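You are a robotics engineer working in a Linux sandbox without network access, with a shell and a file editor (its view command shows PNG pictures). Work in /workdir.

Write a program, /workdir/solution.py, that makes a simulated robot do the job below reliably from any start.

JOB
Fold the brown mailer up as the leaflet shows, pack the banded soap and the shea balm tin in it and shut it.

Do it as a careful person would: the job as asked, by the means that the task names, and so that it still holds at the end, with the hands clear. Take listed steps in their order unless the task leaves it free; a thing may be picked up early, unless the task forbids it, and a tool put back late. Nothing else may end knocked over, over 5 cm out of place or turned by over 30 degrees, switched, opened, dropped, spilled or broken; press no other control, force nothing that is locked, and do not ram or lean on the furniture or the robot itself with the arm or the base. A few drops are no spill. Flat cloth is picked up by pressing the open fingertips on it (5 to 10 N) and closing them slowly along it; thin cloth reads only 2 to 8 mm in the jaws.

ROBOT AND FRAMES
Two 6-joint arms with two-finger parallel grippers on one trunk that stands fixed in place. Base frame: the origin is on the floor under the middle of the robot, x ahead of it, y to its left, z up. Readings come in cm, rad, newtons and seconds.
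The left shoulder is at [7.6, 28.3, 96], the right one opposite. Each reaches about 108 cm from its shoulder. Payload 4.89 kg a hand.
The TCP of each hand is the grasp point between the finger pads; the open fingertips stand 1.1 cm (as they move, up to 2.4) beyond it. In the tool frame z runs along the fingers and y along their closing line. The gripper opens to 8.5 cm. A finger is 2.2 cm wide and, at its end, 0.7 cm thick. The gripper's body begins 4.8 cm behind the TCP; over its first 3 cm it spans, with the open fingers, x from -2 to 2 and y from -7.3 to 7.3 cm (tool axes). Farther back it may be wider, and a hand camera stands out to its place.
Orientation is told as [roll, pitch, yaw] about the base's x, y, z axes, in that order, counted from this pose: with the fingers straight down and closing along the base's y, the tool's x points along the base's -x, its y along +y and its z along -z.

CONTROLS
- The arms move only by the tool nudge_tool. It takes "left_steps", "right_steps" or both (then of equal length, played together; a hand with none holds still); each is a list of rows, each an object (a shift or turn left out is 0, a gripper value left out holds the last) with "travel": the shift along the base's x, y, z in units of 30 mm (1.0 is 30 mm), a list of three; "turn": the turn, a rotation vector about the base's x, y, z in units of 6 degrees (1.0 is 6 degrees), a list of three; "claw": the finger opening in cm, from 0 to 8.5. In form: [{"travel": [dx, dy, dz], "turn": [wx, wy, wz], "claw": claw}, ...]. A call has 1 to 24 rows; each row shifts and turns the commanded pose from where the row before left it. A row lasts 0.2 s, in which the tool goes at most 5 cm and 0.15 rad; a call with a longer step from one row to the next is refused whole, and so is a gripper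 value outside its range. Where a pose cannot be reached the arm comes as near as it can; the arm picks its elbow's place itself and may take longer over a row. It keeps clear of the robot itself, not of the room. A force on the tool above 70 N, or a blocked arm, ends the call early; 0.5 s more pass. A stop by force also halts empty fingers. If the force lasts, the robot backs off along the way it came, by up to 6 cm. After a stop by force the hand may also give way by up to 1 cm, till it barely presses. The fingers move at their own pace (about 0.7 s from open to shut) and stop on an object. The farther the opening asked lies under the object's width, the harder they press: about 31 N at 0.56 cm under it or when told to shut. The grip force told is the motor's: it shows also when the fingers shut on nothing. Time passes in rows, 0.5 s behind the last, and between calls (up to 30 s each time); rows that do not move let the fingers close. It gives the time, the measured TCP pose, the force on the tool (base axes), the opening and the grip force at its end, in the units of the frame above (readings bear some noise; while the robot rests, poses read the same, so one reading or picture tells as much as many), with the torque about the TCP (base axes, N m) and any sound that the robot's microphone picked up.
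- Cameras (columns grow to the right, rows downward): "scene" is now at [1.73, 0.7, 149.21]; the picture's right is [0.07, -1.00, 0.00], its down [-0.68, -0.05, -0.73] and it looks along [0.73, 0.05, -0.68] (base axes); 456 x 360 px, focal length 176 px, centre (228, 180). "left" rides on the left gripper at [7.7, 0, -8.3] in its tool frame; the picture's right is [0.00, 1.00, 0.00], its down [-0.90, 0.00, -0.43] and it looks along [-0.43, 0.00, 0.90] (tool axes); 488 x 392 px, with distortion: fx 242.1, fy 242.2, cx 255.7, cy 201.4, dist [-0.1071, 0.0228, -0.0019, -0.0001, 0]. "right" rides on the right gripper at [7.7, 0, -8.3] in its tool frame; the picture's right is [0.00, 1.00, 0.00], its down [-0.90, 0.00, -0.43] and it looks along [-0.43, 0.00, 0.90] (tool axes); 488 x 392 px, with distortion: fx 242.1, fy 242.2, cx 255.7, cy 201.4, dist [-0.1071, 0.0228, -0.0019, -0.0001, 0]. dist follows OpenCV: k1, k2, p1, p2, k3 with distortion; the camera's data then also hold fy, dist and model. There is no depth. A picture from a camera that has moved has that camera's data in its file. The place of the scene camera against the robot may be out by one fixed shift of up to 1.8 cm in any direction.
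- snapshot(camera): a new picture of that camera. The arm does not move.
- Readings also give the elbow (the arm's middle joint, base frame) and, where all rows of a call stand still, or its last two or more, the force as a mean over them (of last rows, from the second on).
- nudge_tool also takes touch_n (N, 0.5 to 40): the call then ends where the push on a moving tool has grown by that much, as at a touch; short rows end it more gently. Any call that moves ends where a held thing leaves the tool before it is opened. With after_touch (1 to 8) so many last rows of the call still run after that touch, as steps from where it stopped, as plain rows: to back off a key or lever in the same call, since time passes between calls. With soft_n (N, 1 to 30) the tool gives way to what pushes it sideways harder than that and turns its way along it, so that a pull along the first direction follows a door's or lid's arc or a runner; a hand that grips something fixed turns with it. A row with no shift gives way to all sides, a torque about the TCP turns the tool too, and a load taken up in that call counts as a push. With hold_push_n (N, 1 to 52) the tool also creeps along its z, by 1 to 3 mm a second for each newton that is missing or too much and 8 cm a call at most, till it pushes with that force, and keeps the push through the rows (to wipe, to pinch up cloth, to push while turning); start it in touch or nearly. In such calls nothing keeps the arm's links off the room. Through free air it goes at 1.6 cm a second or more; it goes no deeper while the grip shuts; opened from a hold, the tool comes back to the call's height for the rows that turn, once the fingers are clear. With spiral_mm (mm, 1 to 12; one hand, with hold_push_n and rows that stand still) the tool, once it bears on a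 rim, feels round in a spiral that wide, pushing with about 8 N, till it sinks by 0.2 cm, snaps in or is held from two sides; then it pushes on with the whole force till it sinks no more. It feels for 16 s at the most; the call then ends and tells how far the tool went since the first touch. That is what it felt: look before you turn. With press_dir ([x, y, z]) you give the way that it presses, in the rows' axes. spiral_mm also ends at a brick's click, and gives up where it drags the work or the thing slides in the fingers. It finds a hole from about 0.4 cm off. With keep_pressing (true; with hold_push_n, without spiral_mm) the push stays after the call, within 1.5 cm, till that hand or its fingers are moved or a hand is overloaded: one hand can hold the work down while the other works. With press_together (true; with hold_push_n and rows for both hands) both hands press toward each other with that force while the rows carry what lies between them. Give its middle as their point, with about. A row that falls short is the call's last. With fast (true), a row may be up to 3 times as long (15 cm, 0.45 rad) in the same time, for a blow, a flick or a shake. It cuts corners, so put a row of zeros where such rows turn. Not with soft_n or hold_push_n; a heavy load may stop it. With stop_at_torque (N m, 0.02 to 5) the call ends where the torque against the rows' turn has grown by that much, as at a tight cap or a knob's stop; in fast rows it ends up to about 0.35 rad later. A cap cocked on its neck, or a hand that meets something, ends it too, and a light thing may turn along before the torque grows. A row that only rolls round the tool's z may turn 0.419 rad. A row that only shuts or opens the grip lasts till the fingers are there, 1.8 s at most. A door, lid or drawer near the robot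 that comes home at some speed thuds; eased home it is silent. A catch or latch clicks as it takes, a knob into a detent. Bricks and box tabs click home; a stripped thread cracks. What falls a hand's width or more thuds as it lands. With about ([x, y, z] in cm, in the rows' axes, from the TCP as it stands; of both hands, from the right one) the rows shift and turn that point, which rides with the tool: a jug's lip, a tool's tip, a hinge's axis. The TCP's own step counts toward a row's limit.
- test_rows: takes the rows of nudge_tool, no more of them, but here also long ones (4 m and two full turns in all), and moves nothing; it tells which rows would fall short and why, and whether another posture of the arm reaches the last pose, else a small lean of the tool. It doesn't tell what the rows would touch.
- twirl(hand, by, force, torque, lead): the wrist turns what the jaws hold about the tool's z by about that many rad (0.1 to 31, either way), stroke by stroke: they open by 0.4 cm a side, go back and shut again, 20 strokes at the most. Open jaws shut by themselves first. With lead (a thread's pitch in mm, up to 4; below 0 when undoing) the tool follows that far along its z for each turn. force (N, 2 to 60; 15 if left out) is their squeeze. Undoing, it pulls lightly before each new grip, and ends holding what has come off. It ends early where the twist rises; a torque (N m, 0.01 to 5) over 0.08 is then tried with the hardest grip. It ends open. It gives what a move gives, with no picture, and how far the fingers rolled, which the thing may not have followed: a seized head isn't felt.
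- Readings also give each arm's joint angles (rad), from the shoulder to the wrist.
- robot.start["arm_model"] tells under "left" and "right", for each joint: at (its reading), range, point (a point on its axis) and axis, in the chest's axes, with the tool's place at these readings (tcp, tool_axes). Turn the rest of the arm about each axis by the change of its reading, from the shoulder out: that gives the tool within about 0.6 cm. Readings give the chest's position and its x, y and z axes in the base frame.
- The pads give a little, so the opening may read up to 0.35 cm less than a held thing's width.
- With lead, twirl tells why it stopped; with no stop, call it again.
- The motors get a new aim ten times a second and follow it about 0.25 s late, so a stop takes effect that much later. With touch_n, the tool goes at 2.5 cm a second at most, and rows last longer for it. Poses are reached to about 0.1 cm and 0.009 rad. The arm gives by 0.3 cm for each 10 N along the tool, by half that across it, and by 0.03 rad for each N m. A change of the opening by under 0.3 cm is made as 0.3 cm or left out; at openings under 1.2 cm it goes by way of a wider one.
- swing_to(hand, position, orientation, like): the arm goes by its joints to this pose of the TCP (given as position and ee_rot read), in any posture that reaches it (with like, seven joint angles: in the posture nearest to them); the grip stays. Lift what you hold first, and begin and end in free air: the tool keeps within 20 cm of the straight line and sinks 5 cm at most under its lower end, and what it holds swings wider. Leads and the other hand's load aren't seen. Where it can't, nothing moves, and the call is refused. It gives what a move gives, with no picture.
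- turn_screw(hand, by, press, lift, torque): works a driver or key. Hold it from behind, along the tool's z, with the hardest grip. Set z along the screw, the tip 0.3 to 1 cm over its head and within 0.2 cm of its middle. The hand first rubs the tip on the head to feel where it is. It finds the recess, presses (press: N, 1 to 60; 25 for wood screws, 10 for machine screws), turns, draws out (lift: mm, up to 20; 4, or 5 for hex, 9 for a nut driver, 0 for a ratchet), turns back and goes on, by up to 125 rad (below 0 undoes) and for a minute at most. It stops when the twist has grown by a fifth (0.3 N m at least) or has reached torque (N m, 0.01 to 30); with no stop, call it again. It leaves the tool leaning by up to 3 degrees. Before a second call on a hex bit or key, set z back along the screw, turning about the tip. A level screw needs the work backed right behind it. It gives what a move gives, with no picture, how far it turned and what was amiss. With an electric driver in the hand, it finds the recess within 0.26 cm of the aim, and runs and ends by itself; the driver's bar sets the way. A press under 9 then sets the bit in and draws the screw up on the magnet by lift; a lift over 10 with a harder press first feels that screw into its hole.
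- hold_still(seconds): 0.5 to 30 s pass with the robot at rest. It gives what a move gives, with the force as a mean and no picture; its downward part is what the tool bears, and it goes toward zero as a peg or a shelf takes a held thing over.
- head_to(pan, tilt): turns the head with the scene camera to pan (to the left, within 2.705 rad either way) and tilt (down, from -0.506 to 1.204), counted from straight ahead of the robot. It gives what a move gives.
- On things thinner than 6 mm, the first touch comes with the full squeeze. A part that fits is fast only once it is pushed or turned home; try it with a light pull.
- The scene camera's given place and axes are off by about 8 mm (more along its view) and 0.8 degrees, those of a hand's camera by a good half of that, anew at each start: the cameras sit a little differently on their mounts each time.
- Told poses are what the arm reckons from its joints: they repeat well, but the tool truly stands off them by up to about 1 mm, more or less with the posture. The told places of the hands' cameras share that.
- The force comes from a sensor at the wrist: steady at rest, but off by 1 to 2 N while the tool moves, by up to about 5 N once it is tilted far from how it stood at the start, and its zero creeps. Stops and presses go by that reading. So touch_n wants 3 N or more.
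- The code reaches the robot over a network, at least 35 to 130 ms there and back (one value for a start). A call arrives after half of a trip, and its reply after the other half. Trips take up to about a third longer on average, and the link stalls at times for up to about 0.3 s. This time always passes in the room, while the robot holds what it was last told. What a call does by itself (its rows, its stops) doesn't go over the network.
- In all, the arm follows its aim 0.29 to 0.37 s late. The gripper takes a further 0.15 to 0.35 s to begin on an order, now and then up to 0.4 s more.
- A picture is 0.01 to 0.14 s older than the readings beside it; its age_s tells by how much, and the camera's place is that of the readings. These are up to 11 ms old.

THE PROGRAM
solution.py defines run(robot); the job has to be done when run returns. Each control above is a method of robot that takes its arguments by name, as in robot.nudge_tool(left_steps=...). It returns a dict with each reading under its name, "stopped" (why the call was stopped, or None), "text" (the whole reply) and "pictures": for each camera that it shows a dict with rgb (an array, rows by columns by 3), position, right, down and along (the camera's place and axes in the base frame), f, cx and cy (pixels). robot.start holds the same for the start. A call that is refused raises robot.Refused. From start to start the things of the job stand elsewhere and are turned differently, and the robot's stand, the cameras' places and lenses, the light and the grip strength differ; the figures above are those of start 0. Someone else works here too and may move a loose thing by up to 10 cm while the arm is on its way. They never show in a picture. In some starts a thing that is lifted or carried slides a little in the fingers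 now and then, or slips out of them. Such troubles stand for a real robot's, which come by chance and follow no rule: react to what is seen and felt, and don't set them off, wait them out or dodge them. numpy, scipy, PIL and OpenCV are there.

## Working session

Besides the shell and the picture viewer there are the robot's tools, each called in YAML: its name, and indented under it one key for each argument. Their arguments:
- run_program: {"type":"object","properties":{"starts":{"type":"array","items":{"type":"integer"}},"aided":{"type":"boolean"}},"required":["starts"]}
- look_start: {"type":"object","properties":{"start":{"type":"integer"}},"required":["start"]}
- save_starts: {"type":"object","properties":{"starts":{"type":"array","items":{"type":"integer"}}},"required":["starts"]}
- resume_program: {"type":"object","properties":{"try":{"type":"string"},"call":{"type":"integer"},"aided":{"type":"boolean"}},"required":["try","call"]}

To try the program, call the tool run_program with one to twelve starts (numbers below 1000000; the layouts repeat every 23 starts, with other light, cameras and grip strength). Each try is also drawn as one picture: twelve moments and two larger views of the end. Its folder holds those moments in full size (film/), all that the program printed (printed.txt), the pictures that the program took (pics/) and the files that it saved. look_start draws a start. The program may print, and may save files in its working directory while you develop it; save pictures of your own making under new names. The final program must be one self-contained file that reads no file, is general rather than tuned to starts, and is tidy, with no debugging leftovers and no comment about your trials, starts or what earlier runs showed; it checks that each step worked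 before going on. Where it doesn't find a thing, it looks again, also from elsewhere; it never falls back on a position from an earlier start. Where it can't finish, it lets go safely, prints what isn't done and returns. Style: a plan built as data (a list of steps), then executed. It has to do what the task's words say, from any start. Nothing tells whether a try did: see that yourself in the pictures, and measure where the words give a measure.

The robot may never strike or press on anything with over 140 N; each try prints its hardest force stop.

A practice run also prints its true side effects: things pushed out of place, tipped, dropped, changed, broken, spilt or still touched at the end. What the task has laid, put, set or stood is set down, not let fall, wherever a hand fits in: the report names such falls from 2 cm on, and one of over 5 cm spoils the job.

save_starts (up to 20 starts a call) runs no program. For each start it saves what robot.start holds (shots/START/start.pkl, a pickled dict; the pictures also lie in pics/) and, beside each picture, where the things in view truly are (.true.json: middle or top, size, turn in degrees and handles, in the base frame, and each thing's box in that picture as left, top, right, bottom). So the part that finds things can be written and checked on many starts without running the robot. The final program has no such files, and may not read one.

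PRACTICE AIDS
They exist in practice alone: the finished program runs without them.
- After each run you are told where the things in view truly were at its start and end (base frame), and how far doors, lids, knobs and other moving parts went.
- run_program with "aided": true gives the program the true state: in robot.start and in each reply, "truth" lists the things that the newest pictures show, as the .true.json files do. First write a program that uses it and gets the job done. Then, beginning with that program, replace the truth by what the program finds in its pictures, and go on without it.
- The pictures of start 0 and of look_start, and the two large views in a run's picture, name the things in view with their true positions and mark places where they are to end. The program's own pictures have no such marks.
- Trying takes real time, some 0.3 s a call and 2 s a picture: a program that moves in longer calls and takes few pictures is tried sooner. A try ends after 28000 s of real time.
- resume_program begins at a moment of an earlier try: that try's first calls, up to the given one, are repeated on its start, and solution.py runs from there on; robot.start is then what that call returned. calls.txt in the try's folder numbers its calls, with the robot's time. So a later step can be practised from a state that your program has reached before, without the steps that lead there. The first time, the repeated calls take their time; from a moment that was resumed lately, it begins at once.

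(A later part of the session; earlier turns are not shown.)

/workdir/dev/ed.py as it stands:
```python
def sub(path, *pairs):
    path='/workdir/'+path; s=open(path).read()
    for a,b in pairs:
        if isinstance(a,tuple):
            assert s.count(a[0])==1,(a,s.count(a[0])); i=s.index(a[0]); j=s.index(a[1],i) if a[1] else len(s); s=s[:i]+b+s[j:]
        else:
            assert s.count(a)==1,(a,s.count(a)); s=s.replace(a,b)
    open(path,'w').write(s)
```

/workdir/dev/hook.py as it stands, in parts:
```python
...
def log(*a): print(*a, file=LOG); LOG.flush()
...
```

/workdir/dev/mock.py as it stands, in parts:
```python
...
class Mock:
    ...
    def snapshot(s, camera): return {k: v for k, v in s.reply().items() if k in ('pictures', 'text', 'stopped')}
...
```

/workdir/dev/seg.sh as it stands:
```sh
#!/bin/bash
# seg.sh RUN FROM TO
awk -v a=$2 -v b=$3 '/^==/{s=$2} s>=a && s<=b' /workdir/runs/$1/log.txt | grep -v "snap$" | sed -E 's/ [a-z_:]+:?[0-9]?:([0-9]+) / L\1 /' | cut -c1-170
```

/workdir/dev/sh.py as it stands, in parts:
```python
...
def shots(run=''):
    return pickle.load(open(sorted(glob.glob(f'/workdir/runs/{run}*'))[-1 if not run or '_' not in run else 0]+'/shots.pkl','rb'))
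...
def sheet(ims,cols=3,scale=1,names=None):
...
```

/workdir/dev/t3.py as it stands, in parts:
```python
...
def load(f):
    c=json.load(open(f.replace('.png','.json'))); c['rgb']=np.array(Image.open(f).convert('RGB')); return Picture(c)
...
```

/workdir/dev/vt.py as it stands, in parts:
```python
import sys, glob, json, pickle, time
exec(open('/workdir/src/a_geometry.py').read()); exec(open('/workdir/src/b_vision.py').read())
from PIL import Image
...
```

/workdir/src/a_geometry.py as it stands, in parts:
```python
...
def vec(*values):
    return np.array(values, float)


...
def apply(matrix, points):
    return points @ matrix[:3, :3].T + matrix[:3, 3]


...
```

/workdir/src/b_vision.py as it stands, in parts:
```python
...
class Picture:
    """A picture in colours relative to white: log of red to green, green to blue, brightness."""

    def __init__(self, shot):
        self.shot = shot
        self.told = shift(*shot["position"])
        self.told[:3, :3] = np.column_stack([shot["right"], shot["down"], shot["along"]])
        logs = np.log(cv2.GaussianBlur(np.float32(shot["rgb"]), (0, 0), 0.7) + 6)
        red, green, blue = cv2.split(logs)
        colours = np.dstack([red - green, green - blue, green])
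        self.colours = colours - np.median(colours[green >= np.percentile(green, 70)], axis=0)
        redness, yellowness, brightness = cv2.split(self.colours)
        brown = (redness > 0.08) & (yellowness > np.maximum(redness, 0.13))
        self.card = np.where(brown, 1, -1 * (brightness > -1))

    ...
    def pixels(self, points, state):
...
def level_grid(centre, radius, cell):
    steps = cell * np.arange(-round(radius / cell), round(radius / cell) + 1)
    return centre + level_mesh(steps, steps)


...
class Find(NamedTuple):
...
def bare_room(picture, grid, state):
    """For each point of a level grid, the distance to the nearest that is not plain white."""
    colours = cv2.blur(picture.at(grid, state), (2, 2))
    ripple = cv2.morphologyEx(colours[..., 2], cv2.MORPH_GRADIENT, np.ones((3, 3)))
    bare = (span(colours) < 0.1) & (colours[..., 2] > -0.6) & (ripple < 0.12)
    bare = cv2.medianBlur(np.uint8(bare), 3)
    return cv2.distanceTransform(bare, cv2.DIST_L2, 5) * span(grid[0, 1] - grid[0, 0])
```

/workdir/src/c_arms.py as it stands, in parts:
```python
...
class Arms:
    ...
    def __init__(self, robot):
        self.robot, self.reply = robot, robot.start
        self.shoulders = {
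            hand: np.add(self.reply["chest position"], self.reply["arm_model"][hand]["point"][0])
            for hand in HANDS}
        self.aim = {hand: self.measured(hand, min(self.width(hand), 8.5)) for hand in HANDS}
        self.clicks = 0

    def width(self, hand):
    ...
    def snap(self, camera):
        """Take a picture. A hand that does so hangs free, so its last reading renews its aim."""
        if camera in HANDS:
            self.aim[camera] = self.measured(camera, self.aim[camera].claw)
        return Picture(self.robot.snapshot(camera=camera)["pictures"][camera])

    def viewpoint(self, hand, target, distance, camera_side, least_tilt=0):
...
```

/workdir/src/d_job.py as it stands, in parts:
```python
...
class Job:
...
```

```bash
cd /workdir && ls runs/050_start21 runs/050_start21/film; sed -n 242,249p runs/050_start21/calls.txt | cut -c1-250; cat dev/kin.py
```

```text
runs/050_start21:
calls.txt
film
film.png
log.txt
marks.pkl
pics
printed.txt
shots.pkl
solution.py

runs/050_start21/film:
00_0s.png
01_29s.png
02_54s.png
03_81s.png
04_111s.png
05_156s.png
06_213s.png
07_270s.png
08_344s.png
09_429s.png
10_532s.png
11_634s.png
242 594.5 s nudge_tool
243 596.0 s nudge_tool
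244 597.8 s nudge_tool
245 601.3 s nudge_tool
246 605.7 s nudge_tool
247 611.8 s nudge_tool
248 613.1 s nudge_tool
249 615.7 s nudge_tool
import numpy as np
from scipy.spatial.transform import Rotation as Rot
def unit(v):
    v = np.asarray(v, float); return v / np.linalg.norm(v)
def zx(z, x):
    z = unit(z); x = np.asarray(x, float); x = unit(x - z * (x @ z))
    return np.column_stack([x, np.cross(z, x), z])
def rz(d): return Rot.from_euler('z', d, degrees=True).as_matrix()
def sd(a): return np.sin(np.radians(a))
def cd(a): return np.cos(np.radians(a))
UP = np.array([0, 0, 1.0])
def chain(h, tcp, R):
    s = 1 if h == 'left' else -1
    B = np.array([6.0, 42.0 * s, 96.0]); z = R[:, 2]
    W = tcp - 24.2 * z; d = (W - B)[:2]; r = np.linalg.norm(d)
    phi = np.arctan2(d[1], d[0]) + s * np.arcsin(min(1, 13.4 / r))
    e = np.array([np.cos(phi), np.sin(phi), 0]); n = np.array([-e[1], e[0], 0]); m = -s * n
    a5 = unit(np.cross(z, n)); P4 = W - 10 * a5
    x, y = (P4 - B) @ e, P4[2] - 96; D = np.hypot(x, y)
    a = np.arctan2(y, x) + np.arccos(np.clip((42.5**2 + D * D - 39.2**2) / (2 * 42.5 * D), -1, 1))
    E = B + 42.5 * (np.cos(a) * e + np.sin(a) * UP); F = P4 - 12.7 * m
    q6 = s * np.arctan2(np.cross(a5, -R[:, 0]) @ -z, a5 @ -R[:, 0])
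    fa = np.arctan2(F[2] - E[2], (F - E) @ e)
    q4 = np.pi / 2 + np.arctan2(a5[2], a5 @ e) - fa
    caps = dict(upper=(B + 13.8 * m, E + 13.8 * m, 5), elbow=(E + 2.7 * m, E + 14.7 * m, 5.5), fore=(E + 0.7 * m, F, 3.8), w1=(F - 2 * m, F + 12 * m, 4),
                w2=(P4 - a5, W + a5, 4), w3=(W - 2 * z, W + 8 * z, 4), body=(W + 10 * z, W + 15 * z, 4.2),
                link=(tcp - 7 * z - 5.3 * R[:, 1], tcp - 7 * z + 5.3 * R[:, 1], 2), fing=(tcp - 5 * z, tcp + 1 * z, 1.5), cam=(tcp - 10 * z + 7.7 * R[:, 0], tcp - 10 * z + 4 * R[:, 0], 2.5), camhead=(tcp - 10 * z + 8.7 * R[:, 0], tcp - 10.1 * z + 8.7 * R[:, 0], 3.2))
    return dict(slack=81.7 - D, q6=q6, q4=q4, sing=np.degrees(np.arcsin(np.linalg.norm(np.cross(z, n)).clip(0, 1))), caps=caps, phi=phi)
def segd(a, b, c, d):
    u, v, w = b - a, d - c, a - c
    A, Bq, C, D, E = u @ u, u @ v, v @ v, u @ w, v @ w
    den = A * C - Bq * Bq
    s = np.clip((Bq * E - C * D) / den, 0, 1) if den > 1e-9 else 0
    t = np.clip((Bq * s + E) / C, 0, 1); s = np.clip((Bq * t - D) / A, 0, 1)
    return np.linalg.norm(w + s * u - t * v)
def gap(cl, cr):
    return min((segd(a[0], a[1], b[0], b[1]) - a[2] - b[2], i, j) for i, a in cl['caps'].items() for j, b in cr['caps'].items())
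def lean(az, tilt, cam):
    """wrist leans towards azimuth az by tilt; camera side towards azimuth cam"""
    return Rot.from_rotvec(np.radians(tilt) * np.array([-sd(az), cd(az), 0])).as_matrix() @ zx([0, 0, -1], [cd(cam), sd(cam), 0])
if __name__ == '__main__':
    R0 = np.diag([-1., 1, -1])
    for h, p in (('left', [52.31, 33.86, 100.01]), ('right', [53.25, -17.46, 105.06])):
        c = chain(h, np.array(p), R0); print(c['q6'], c['q4'], c['slack'], c['caps']['fore'])
def selfgap(h, c):
    C = c['caps']; B = np.array([6.0, 42.0 if h == 'left' else -42.0, 96.0])
    return min((segd(*C[a][:2], *b[:2]) - C[a][2] - b[2], a, n) for a in ('w1', 'w2', 'w3', 'body') for n, b in (('upper', C['upper']), ('col', (B - 16 * UP, B, 6)), ('sh', (B, C['upper'][0], 6))))
```

```bash
cd /workdir && cat > /tmp/w.py <<'E'
exec(open('dev/sh.py').read())
for r in ('050_start4','050_start16','050_start13'):
    print(r)
    o=[]
    for s in shots(r):
        logs = np.log(cv2.GaussianBlur(np.float32(s['shot']["rgb"]), (0, 0), 0.7) + 6)
        red, green, blue = cv2.split(logs); c = np.dstack([red - green, green - blue, green])
        w=np.median(c[green >= np.percentile(green, 70)], axis=0)
        o.append('%s%s %.2f %.2f %.2f'%('N' if s['near'] else 'F',s['who'][1][:7],*w))
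    print(' | '.join(o))
E
python3 /tmp/w.py; dev/seg.sh 050_start13 1 4 | grep -v "L693" | cut -c1-130 | head -60
```

```text
050_start4
Nrefind_ 0.02 0.05 5.02 | Nsurvey: 0.03 0.05 5.08 | Nsurvey: 0.03 0.05 5.16 | Novervie 0.02 0.05 5.15 | Nlocate_ 0.03 0.06 4.99 | Novervie 0.02 0.05 5.09 | Nlocate_ 0.03 0.06 5.06 | Nclear_a 0.17 0.26 4.72 | Nlocate_ 0.03 0.06 5.08 | Novervie 0.02 0.05 5.15 | Nlocate_ 0.03 0.06 5.00 | Nclear_a 0.17 0.26 4.80 | Nlocate_ 0.03 0.06 5.08 | Novervie 0.02 0.05 5.18 | Nlocate_ 0.03 0.06 5.02 | Nclear_a 0.17 0.26 4.80 | Nlocate_ 0.03 0.06 5.01 | Novervie 0.02 0.05 5.12 | Nlocate_ 0.03 0.06 5.02 | Nclear_a 0.17 0.26 4.88
050_start16
Nrefind_ 0.04 0.10 5.18 | Nsurvey: 0.04 0.10 5.12 | Nsurvey: 0.04 0.10 5.20 | Novervie 0.05 0.10 5.10 | Nlocate_ 0.04 0.10 5.27 | Novervie 0.05 0.10 5.09 | Nlocate_ 0.04 0.10 5.23 | Nclear_a 0.04 0.10 5.14 | Nattempt 0.04 0.10 5.19 | Nlocate_ 0.04 0.10 5.17 | Novervie 0.05 0.10 5.06 | Nlocate_ 0.04 0.10 5.16 | Nclear_a 0.04 0.09 5.23 | Nattempt 0.04 0.10 5.20 | Nrefind_ 0.04 0.10 5.15 | Nrefind_ 0.04 0.10 5.20 | Nrefind_ 0.04 0.10 5.21 | Nconfirm 0.05 0.10 5.13 | Nconfirm 0.05 0.10 5.18 | Nconfirm 0.05 0.10 5.17 | Fconfirm 0.05 0.11 5.16 | Fconfirm 0.05 0.12 5.08 | Nconfirm 0.05 0.10 5.15 | Nconfirm 0.05 0.10 5.19 | Nrefind_ 0.04 0.10 5.18 | Nlocate_ 0.04 0.10 5.17 | Npack:10 0.04 0.10 5.14 | Nrefind_ 0.04 0.10 5.19 | Nrefind_ 0.04 0.10 5.14 | Nlocate_ 0.04 0.10 5.25 | Npack:10 0.04 0.10 5.12 | Nrefind_ 0.04 0.10 5.19 | Nconfirm 0.04 0.10 5.21
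050_start13
Nrefind_ 0.12 0.14 4.92 | Nsurvey: 0.13 0.14 4.94 | Nsurvey: 0.12 0.14 4.88 | Novervie 0.12 0.14 4.86 | Nlocate_ 0.12 0.14 4.85 | Novervie 0.12 0.14 4.84 | Nlocate_ 0.12 0.13 4.87 | Nlocate_ 0.12 0.14 4.89 | Novervie 0.12 0.14 4.96 | Nlocate_ 0.11 0.13 4.99 | Nclear_a 0.12 0.13 4.84 | Nattempt 0.12 0.14 4.89 | Nlocate_ 0.12 0.14 4.87 | Novervie 0.12 0.14 4.88 | Nlocate_ 0.12 0.14 4.93 | Nclear_a 0.11 0.13 4.89 | Nattempt 0.12 0.14 4.90 | Nrefind_ 0.12 0.14 4.82 | Nrefind_ 0.12 0.14 4.99 | Nlocate_ 0.12 0.14 4.92 | Novervie 0.12 0.14 4.91 | Nlocate_ 0.12 0.14 4.93 | Nclear_a 0.11 0.13 4.91 | Nclear_a 0.12 0.14 4.99 | Nlocate_ 0.12 0.13 4.92 | Novervie 0.12 0.14 4.96 | Nlocate_ 0.12 0.13 4.95 | Nclear_a 0.12 0.13 4.90 | Nclear_a 0.11 0.13 4.90 | Nrefind_ 0.12 0.14 4.88 | Nlocate_ 0.12 0.14 4.89 | Novervie 0.12 0.14 4.98 | Nlocate_ 0.12 0.14 4.83 | Novervie 0.12 0.14 4.86
== 1 measure the mailer and the table (call 1)
#10 L777 N(-5.5 30.2 3.1)
#11 L778 N(-5.5 30.2 0.3) touch
#12 L780 N(-5.5 30.3 12.1)
z 73.88 work [4.  8.5] -30 span (np.float64(-22.5), np.float64(40.5)) near left
== 2 clear the tin away (call 12)
#19 L946 N(28.9 8.0 5.2) w7.48 tin(24.4 7.0 1.0 y62 t0)
#20 L947 N(30.2 8.2 1.7) w7.48 tin(23.1 6.6 1.0 y62 t0)
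#21 L949 N(30.6 8.3 0.9) w3.23
PRINT clear the tin away: the shea balm tin is not in the fingers
#22 L1431 N(30.4 8.2 1.1) w5.24
#23 L1433 N(27.9 7.8 11.5) w5.24
#30 L946 N(23.0 6.5 5.2) w7.45
#31 L947 N(23.4 6.7 1.2) w7.45
#32 L949 N(23.5 6.7 0.6) w4.59
#34 L961 N(-5.1 30.5 3.6) w4.59 tin(-5.5 30.3 4.0 y82 t0)
#35 L963 N(-5.1 30.5 0.6) w4.59 tin(-5.5 30.3 1.0 y82 t0) touch
#36 L966 N(-5.1 30.5 0.8) w5.68
#37 L967 N(-6.6 29.7 9.7) w5.68
== 3 clear the soap away (call 38)
#45 L946 N(29.3 -15.6 5.3) w8.53
#46 L947 N(30.6 -15.7 1.5) w8.53
#47 L949 N(30.8 -15.8 1.0) w6.66
#49 L961 N(18.0 -11.1 3.9) w6.66 soap(17.5 -11.0 3.9 y81 t1)
#50 L963 N(18.1 -11.1 1.1) w6.63 soap(17.5 -11.1 1.1 y82 t0) touch
#51 L966 N(18.0 -11.1 1.4) w7.65
#52 L967 N(14.2 -10.6 9.5) w7.65
== 4 slide the mailer to the table's edge (call 53)
#56 L1100 N(-14.5 -5.1 5.7) OFF(0.0 0.7 y-2 t0)
PRINT slide the mailer to the table's edge: the mailer's way is blocked
#65 L946 N(17.6 -11.3 5.2) w7.85
#66 L947 N(17.6 -11.3 1.2) w7.85
#67 L949 N(17.6 -11.3 0.5) w5.00
#69 L961 N(16.5 11.8 3.5) w5.00 soap(16.5 11.9 4.0 y95 t0)
#70 L963 N(16.4 11.8 0.5) w5.00 soap(16.4 11.9 1.1 y95 t0) touch
#71 L966 N(16.4 11.8 0.7) w6.05
#72 L967 N(16.5 11.8 9.8) w6.05
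#80 L946 N(-6.7 29.3 5.1) w7.41
#81 L947 N(-6.7 29.3 1.1) w7.41
#82 L949 N(-6.7 29.3 0.5) w4.59
#84 L961 N(17.2 -11.2 3.4) w4.59 tin(17.3 -11.2 4.0 y54 t1)
#85 L963 N(17.3 -11.2 0.5) w4.59 tin(17.4 -11.2 1.0 y54 t1) touch
#86 L966 N(17.3 -11.2 0.7) w5.68
#87 L967 N(17.2 -11.2 9.7) w5.68
PRINT slide the mailer to the table's edge: the mailer's way is blocked
PRINT slide the mailer to the table's edge: there is no free spot on the table
PRINT slide the mailer to the table's edge: there is no free spot on the table
FAILED
end  real 323 s
```

```bash
cd /workdir && cat > /tmp/e.py <<'E'
exec(open('dev/ed.py').read())
sub('src/b_vision.py',
('''    """A picture in colours relative to white: log of red to green, green to blue, brightness."""

    def __init__(self, shot):''','''    """A picture in colours relative to white: log of red to green, green to blue, brightness.

    Unless the camera's colour cast is given, the brightest parts are taken to be white."""

    def __init__(self, shot, cast=None):'''),
('''        self.colours = colours - np.median(colours[green >= np.percentile(green, 70)], axis=0)
''','''        white = np.median(colours[green >= np.percentile(green, 70)], axis=0)
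        self.cast = cast or tuple(white[:2])
        self.colours = colours - np.float32([*self.cast, white[2]])
'''))
sub('src/c_arms.py',
('''        self.clicks = 0
''','''        self.casts = {}
        self.clicks = 0
'''),
('''        return Picture(self.robot.snapshot(camera=camera)["pictures"][camera])
''','''        shot = self.robot.snapshot(camera=camera)["pictures"][camera]
        picture = Picture(shot, self.casts.get(camera))
        self.casts[camera] = picture.cast
        return picture
'''))
E
python3 /tmp/e.py
cat > dev/t8.py <<'E'
"""rectified overview + bare room"""
exec(open('/workdir/dev/sh.py').read())
def jobof(r,i):
    d=pickle.loads(pickle.load(open(f'/workdir/runs/{r}/marks.pkl','rb'))[i])[2]
    class R: start=d['start']
    j=Job(R); j.__dict__.update({k:v for k,v in d.items() if k not in('start','aim')}); j.items={k:Find(*v) for k,v in j.items.items()}; return j
if __name__=='__main__':
  ims=[];names=[]
  for r in sys.argv[1:]:
    j=jobof(r,2); s=[s for s in shots(r) if s['who'][1].startswith('overview')][-1 if '13' not in r else 3]; p=Picture(s['shot'])
    g=level_grid(vec(0,25,0),50,0.5); G=apply(j.table,g)
    rgb=cv2.remap(np.ascontiguousarray(p.shot['rgb']),np.float32(p.pixels(G,j.state)),None,cv2.INTER_LINEAR)
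    room=bare_room(p,G,j.state); m=rgb.copy(); m[room==0]=(255,0,0); m[room>4.5]=(0,200,0)
    ims+=[rgb[40:180][::-1],m[40:180][::-1]]; names+=[r,'']
  sheet(ims,4,1.8,names)
E
python3 dev/t8.py 050_start13 050_start16 050_start4 050_start21 050_start12 047_start7
```

```text
Traceback (most recent call last):
  File "/workdir/dev/t8.py", line 10, in <module>
    j=jobof(r,2); s=[s for s in shots(r) if s['who'][1].startswith('overview')][-1 if '13' not in r else 3]; p=Picture(s['shot'])
  File "/workdir/dev/t8.py", line 4, in jobof
    d=pickle.loads(pickle.load(open(f'/workdir/runs/{r}/marks.pkl','rb'))[i])[2]
                   ~~~~~~~~~~~~~~~~~~~~~~~~~~~~~~~~~~~~~~~~~~~~~~~~~~~~~~^^^
KeyError: 2
```

View /workdir/v/a.png

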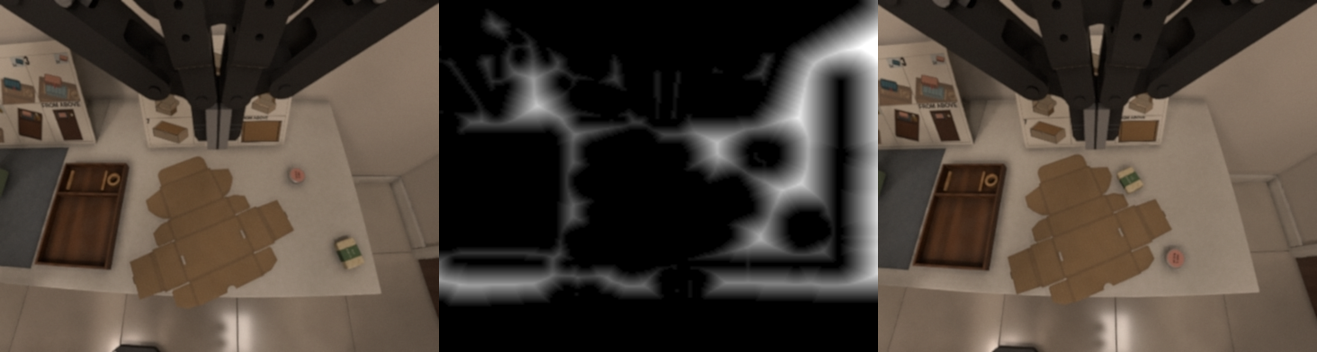

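```bash
cd /workdir && python3 dev/t8.py 050_start13 050_start16 050_start4 050_start21 050_start12 048_start7
```

```text
(no output)
```

View /workdir/v/a.png

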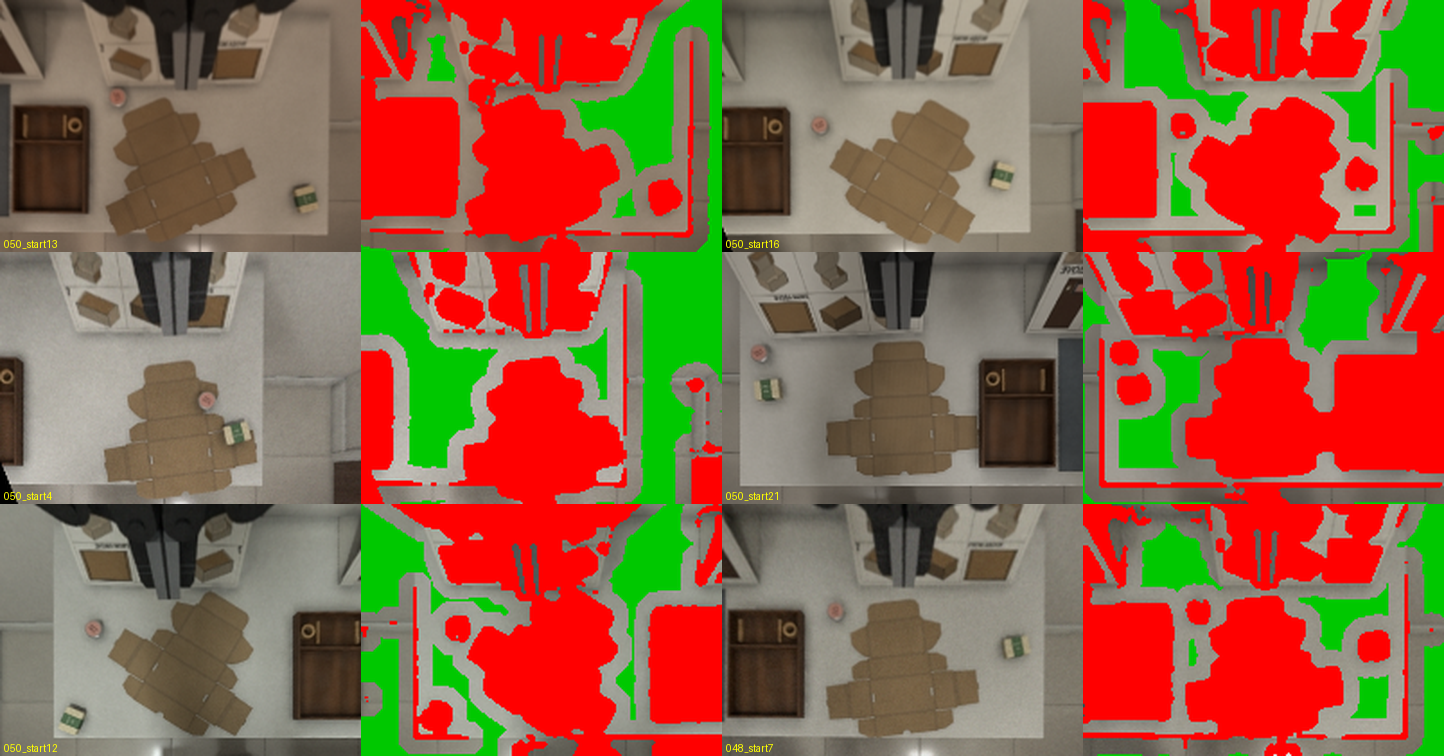

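```bash
cd /workdir; cat > /tmp/l.py <<'E'
import json,numpy as np
TRAY = {15: ([49.5, 60.1, 75.4], -45), 21: ([62.5, 27.5, 75.4], -90)}
names=set()
for i in range(23):
    T={}
    for c in ('scene','left','right'):
        for t in json.load(open(f'/workdir/shots/{i}/pics/000_{c}.true.json'))['things']: T[t['name']]=t
    names|={n for n in T if not n.startswith('brown mailer ')}
    c,y=TRAY.get(i) or (T['gift tray']['centre'],T['gift tray']['yaw']); e=np.exp(1j*np.radians(y))
    f=lambda p:(complex(*p[:2])-complex(*c[:2]))/e+19.4j
    s=lambda z:'(%.0f,%.0f)'%(z.real,z.imag)
    print(i,'M',s(f(T['brown mailer']['centre'])),round(T['brown mailer']['yaw']-y),'S',s(f(T['banded soap']['centre'])),'T',s(f(T['shea balm tin']['centre'])),'L',s(f((6,42))),'R',s(f((6,-42))),*[n[:12]+s(f(t['centre'])) for n,t in T.items() if 'leaf' in n or 'sheet' in n])
print(names)
E
python3 /tmp/l.py
```

```text
0 M (44,10) 0 S (64,31) T (61,4) L (-23,-19) R (36,-79)
1 M (51,10) -1 S (71,14) T (72,23) L (-18,-24) R (41,-84) mailer leafl(46,51)
2 M (45,11) 23 S (68,17) T (67,5) L (-23,-24) R (36,-84)
3 M (37,11) 24 S (63,17) T (62,29) L (-18,-24) R (41,-84)
4 M (54,8) 8 S (69,14) T (60,23) L (-18,-24) R (41,-84)
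5 M (38,13) -8 S (64,28) T (69,6) L (-23,-24) R (36,-84)
6 M (45,12) 22 S (59,29) T (70,11) L (-18,-19) R (41,-79)
7 M (37,12) 7 S (68,25) T (65,15) L (-28,-19) R (31,-79)
8 M (37,13) 18 S (70,8) T (64,25) L (-23,-24) R (36,-84)
9 M (42,15) -21 S (66,24) T (59,8) L (-23,-29) R (36,-89)
10 M (51,14) 12 S (71,30) T (66,21) L (-18,-19) R (41,-79) mailer leafl(47,51)
11 M (46,15) -13 S (65,33) T (66,24) L (-23,-19) R (36,-79)
12 M (41,15) 32 S (70,5) T (64,30) L (-34,-37) R (50,-37)
13 M (35,11) 24 S (69,10) T (59,31) L (-28,-19) R (31,-79) mailer leafl(35,51)
14 M (44,14) 9 S (69,14) T (61,27) L (-23,-24) R (36,-84)
15 M (52,11) -10 S (67,29) T (66,4) L (-18,-24) R (41,-84)
16 M (41,12) -31 S (68,15) T (65,31) L (-28,-19) R (31,-79)
17 M (46,13) 9 S (70,4) T (71,17) L (-18,-19) R (41,-79)
18 M (53,15) 5 S (70,11) T (61,28) L (-18,-19) R (41,-79)
19 M (43,16) 28 S (69,11) T (69,21) L (-23,-19) R (36,-79)
20 M (43,14) 33 S (70,12) T (67,32) L (-18,-24) R (41,-84)
21 M (31,14) -3 S (68,26) T (55,20) L (-15,-37) R (70,-37)
22 M (50,14) 21 S (68,19) T (63,35) L (-18,-19) R (41,-79)
{'mailer leaflet', 'brown mailer', 'banded soap', 'gift tray', 'shea balm tin'}
```

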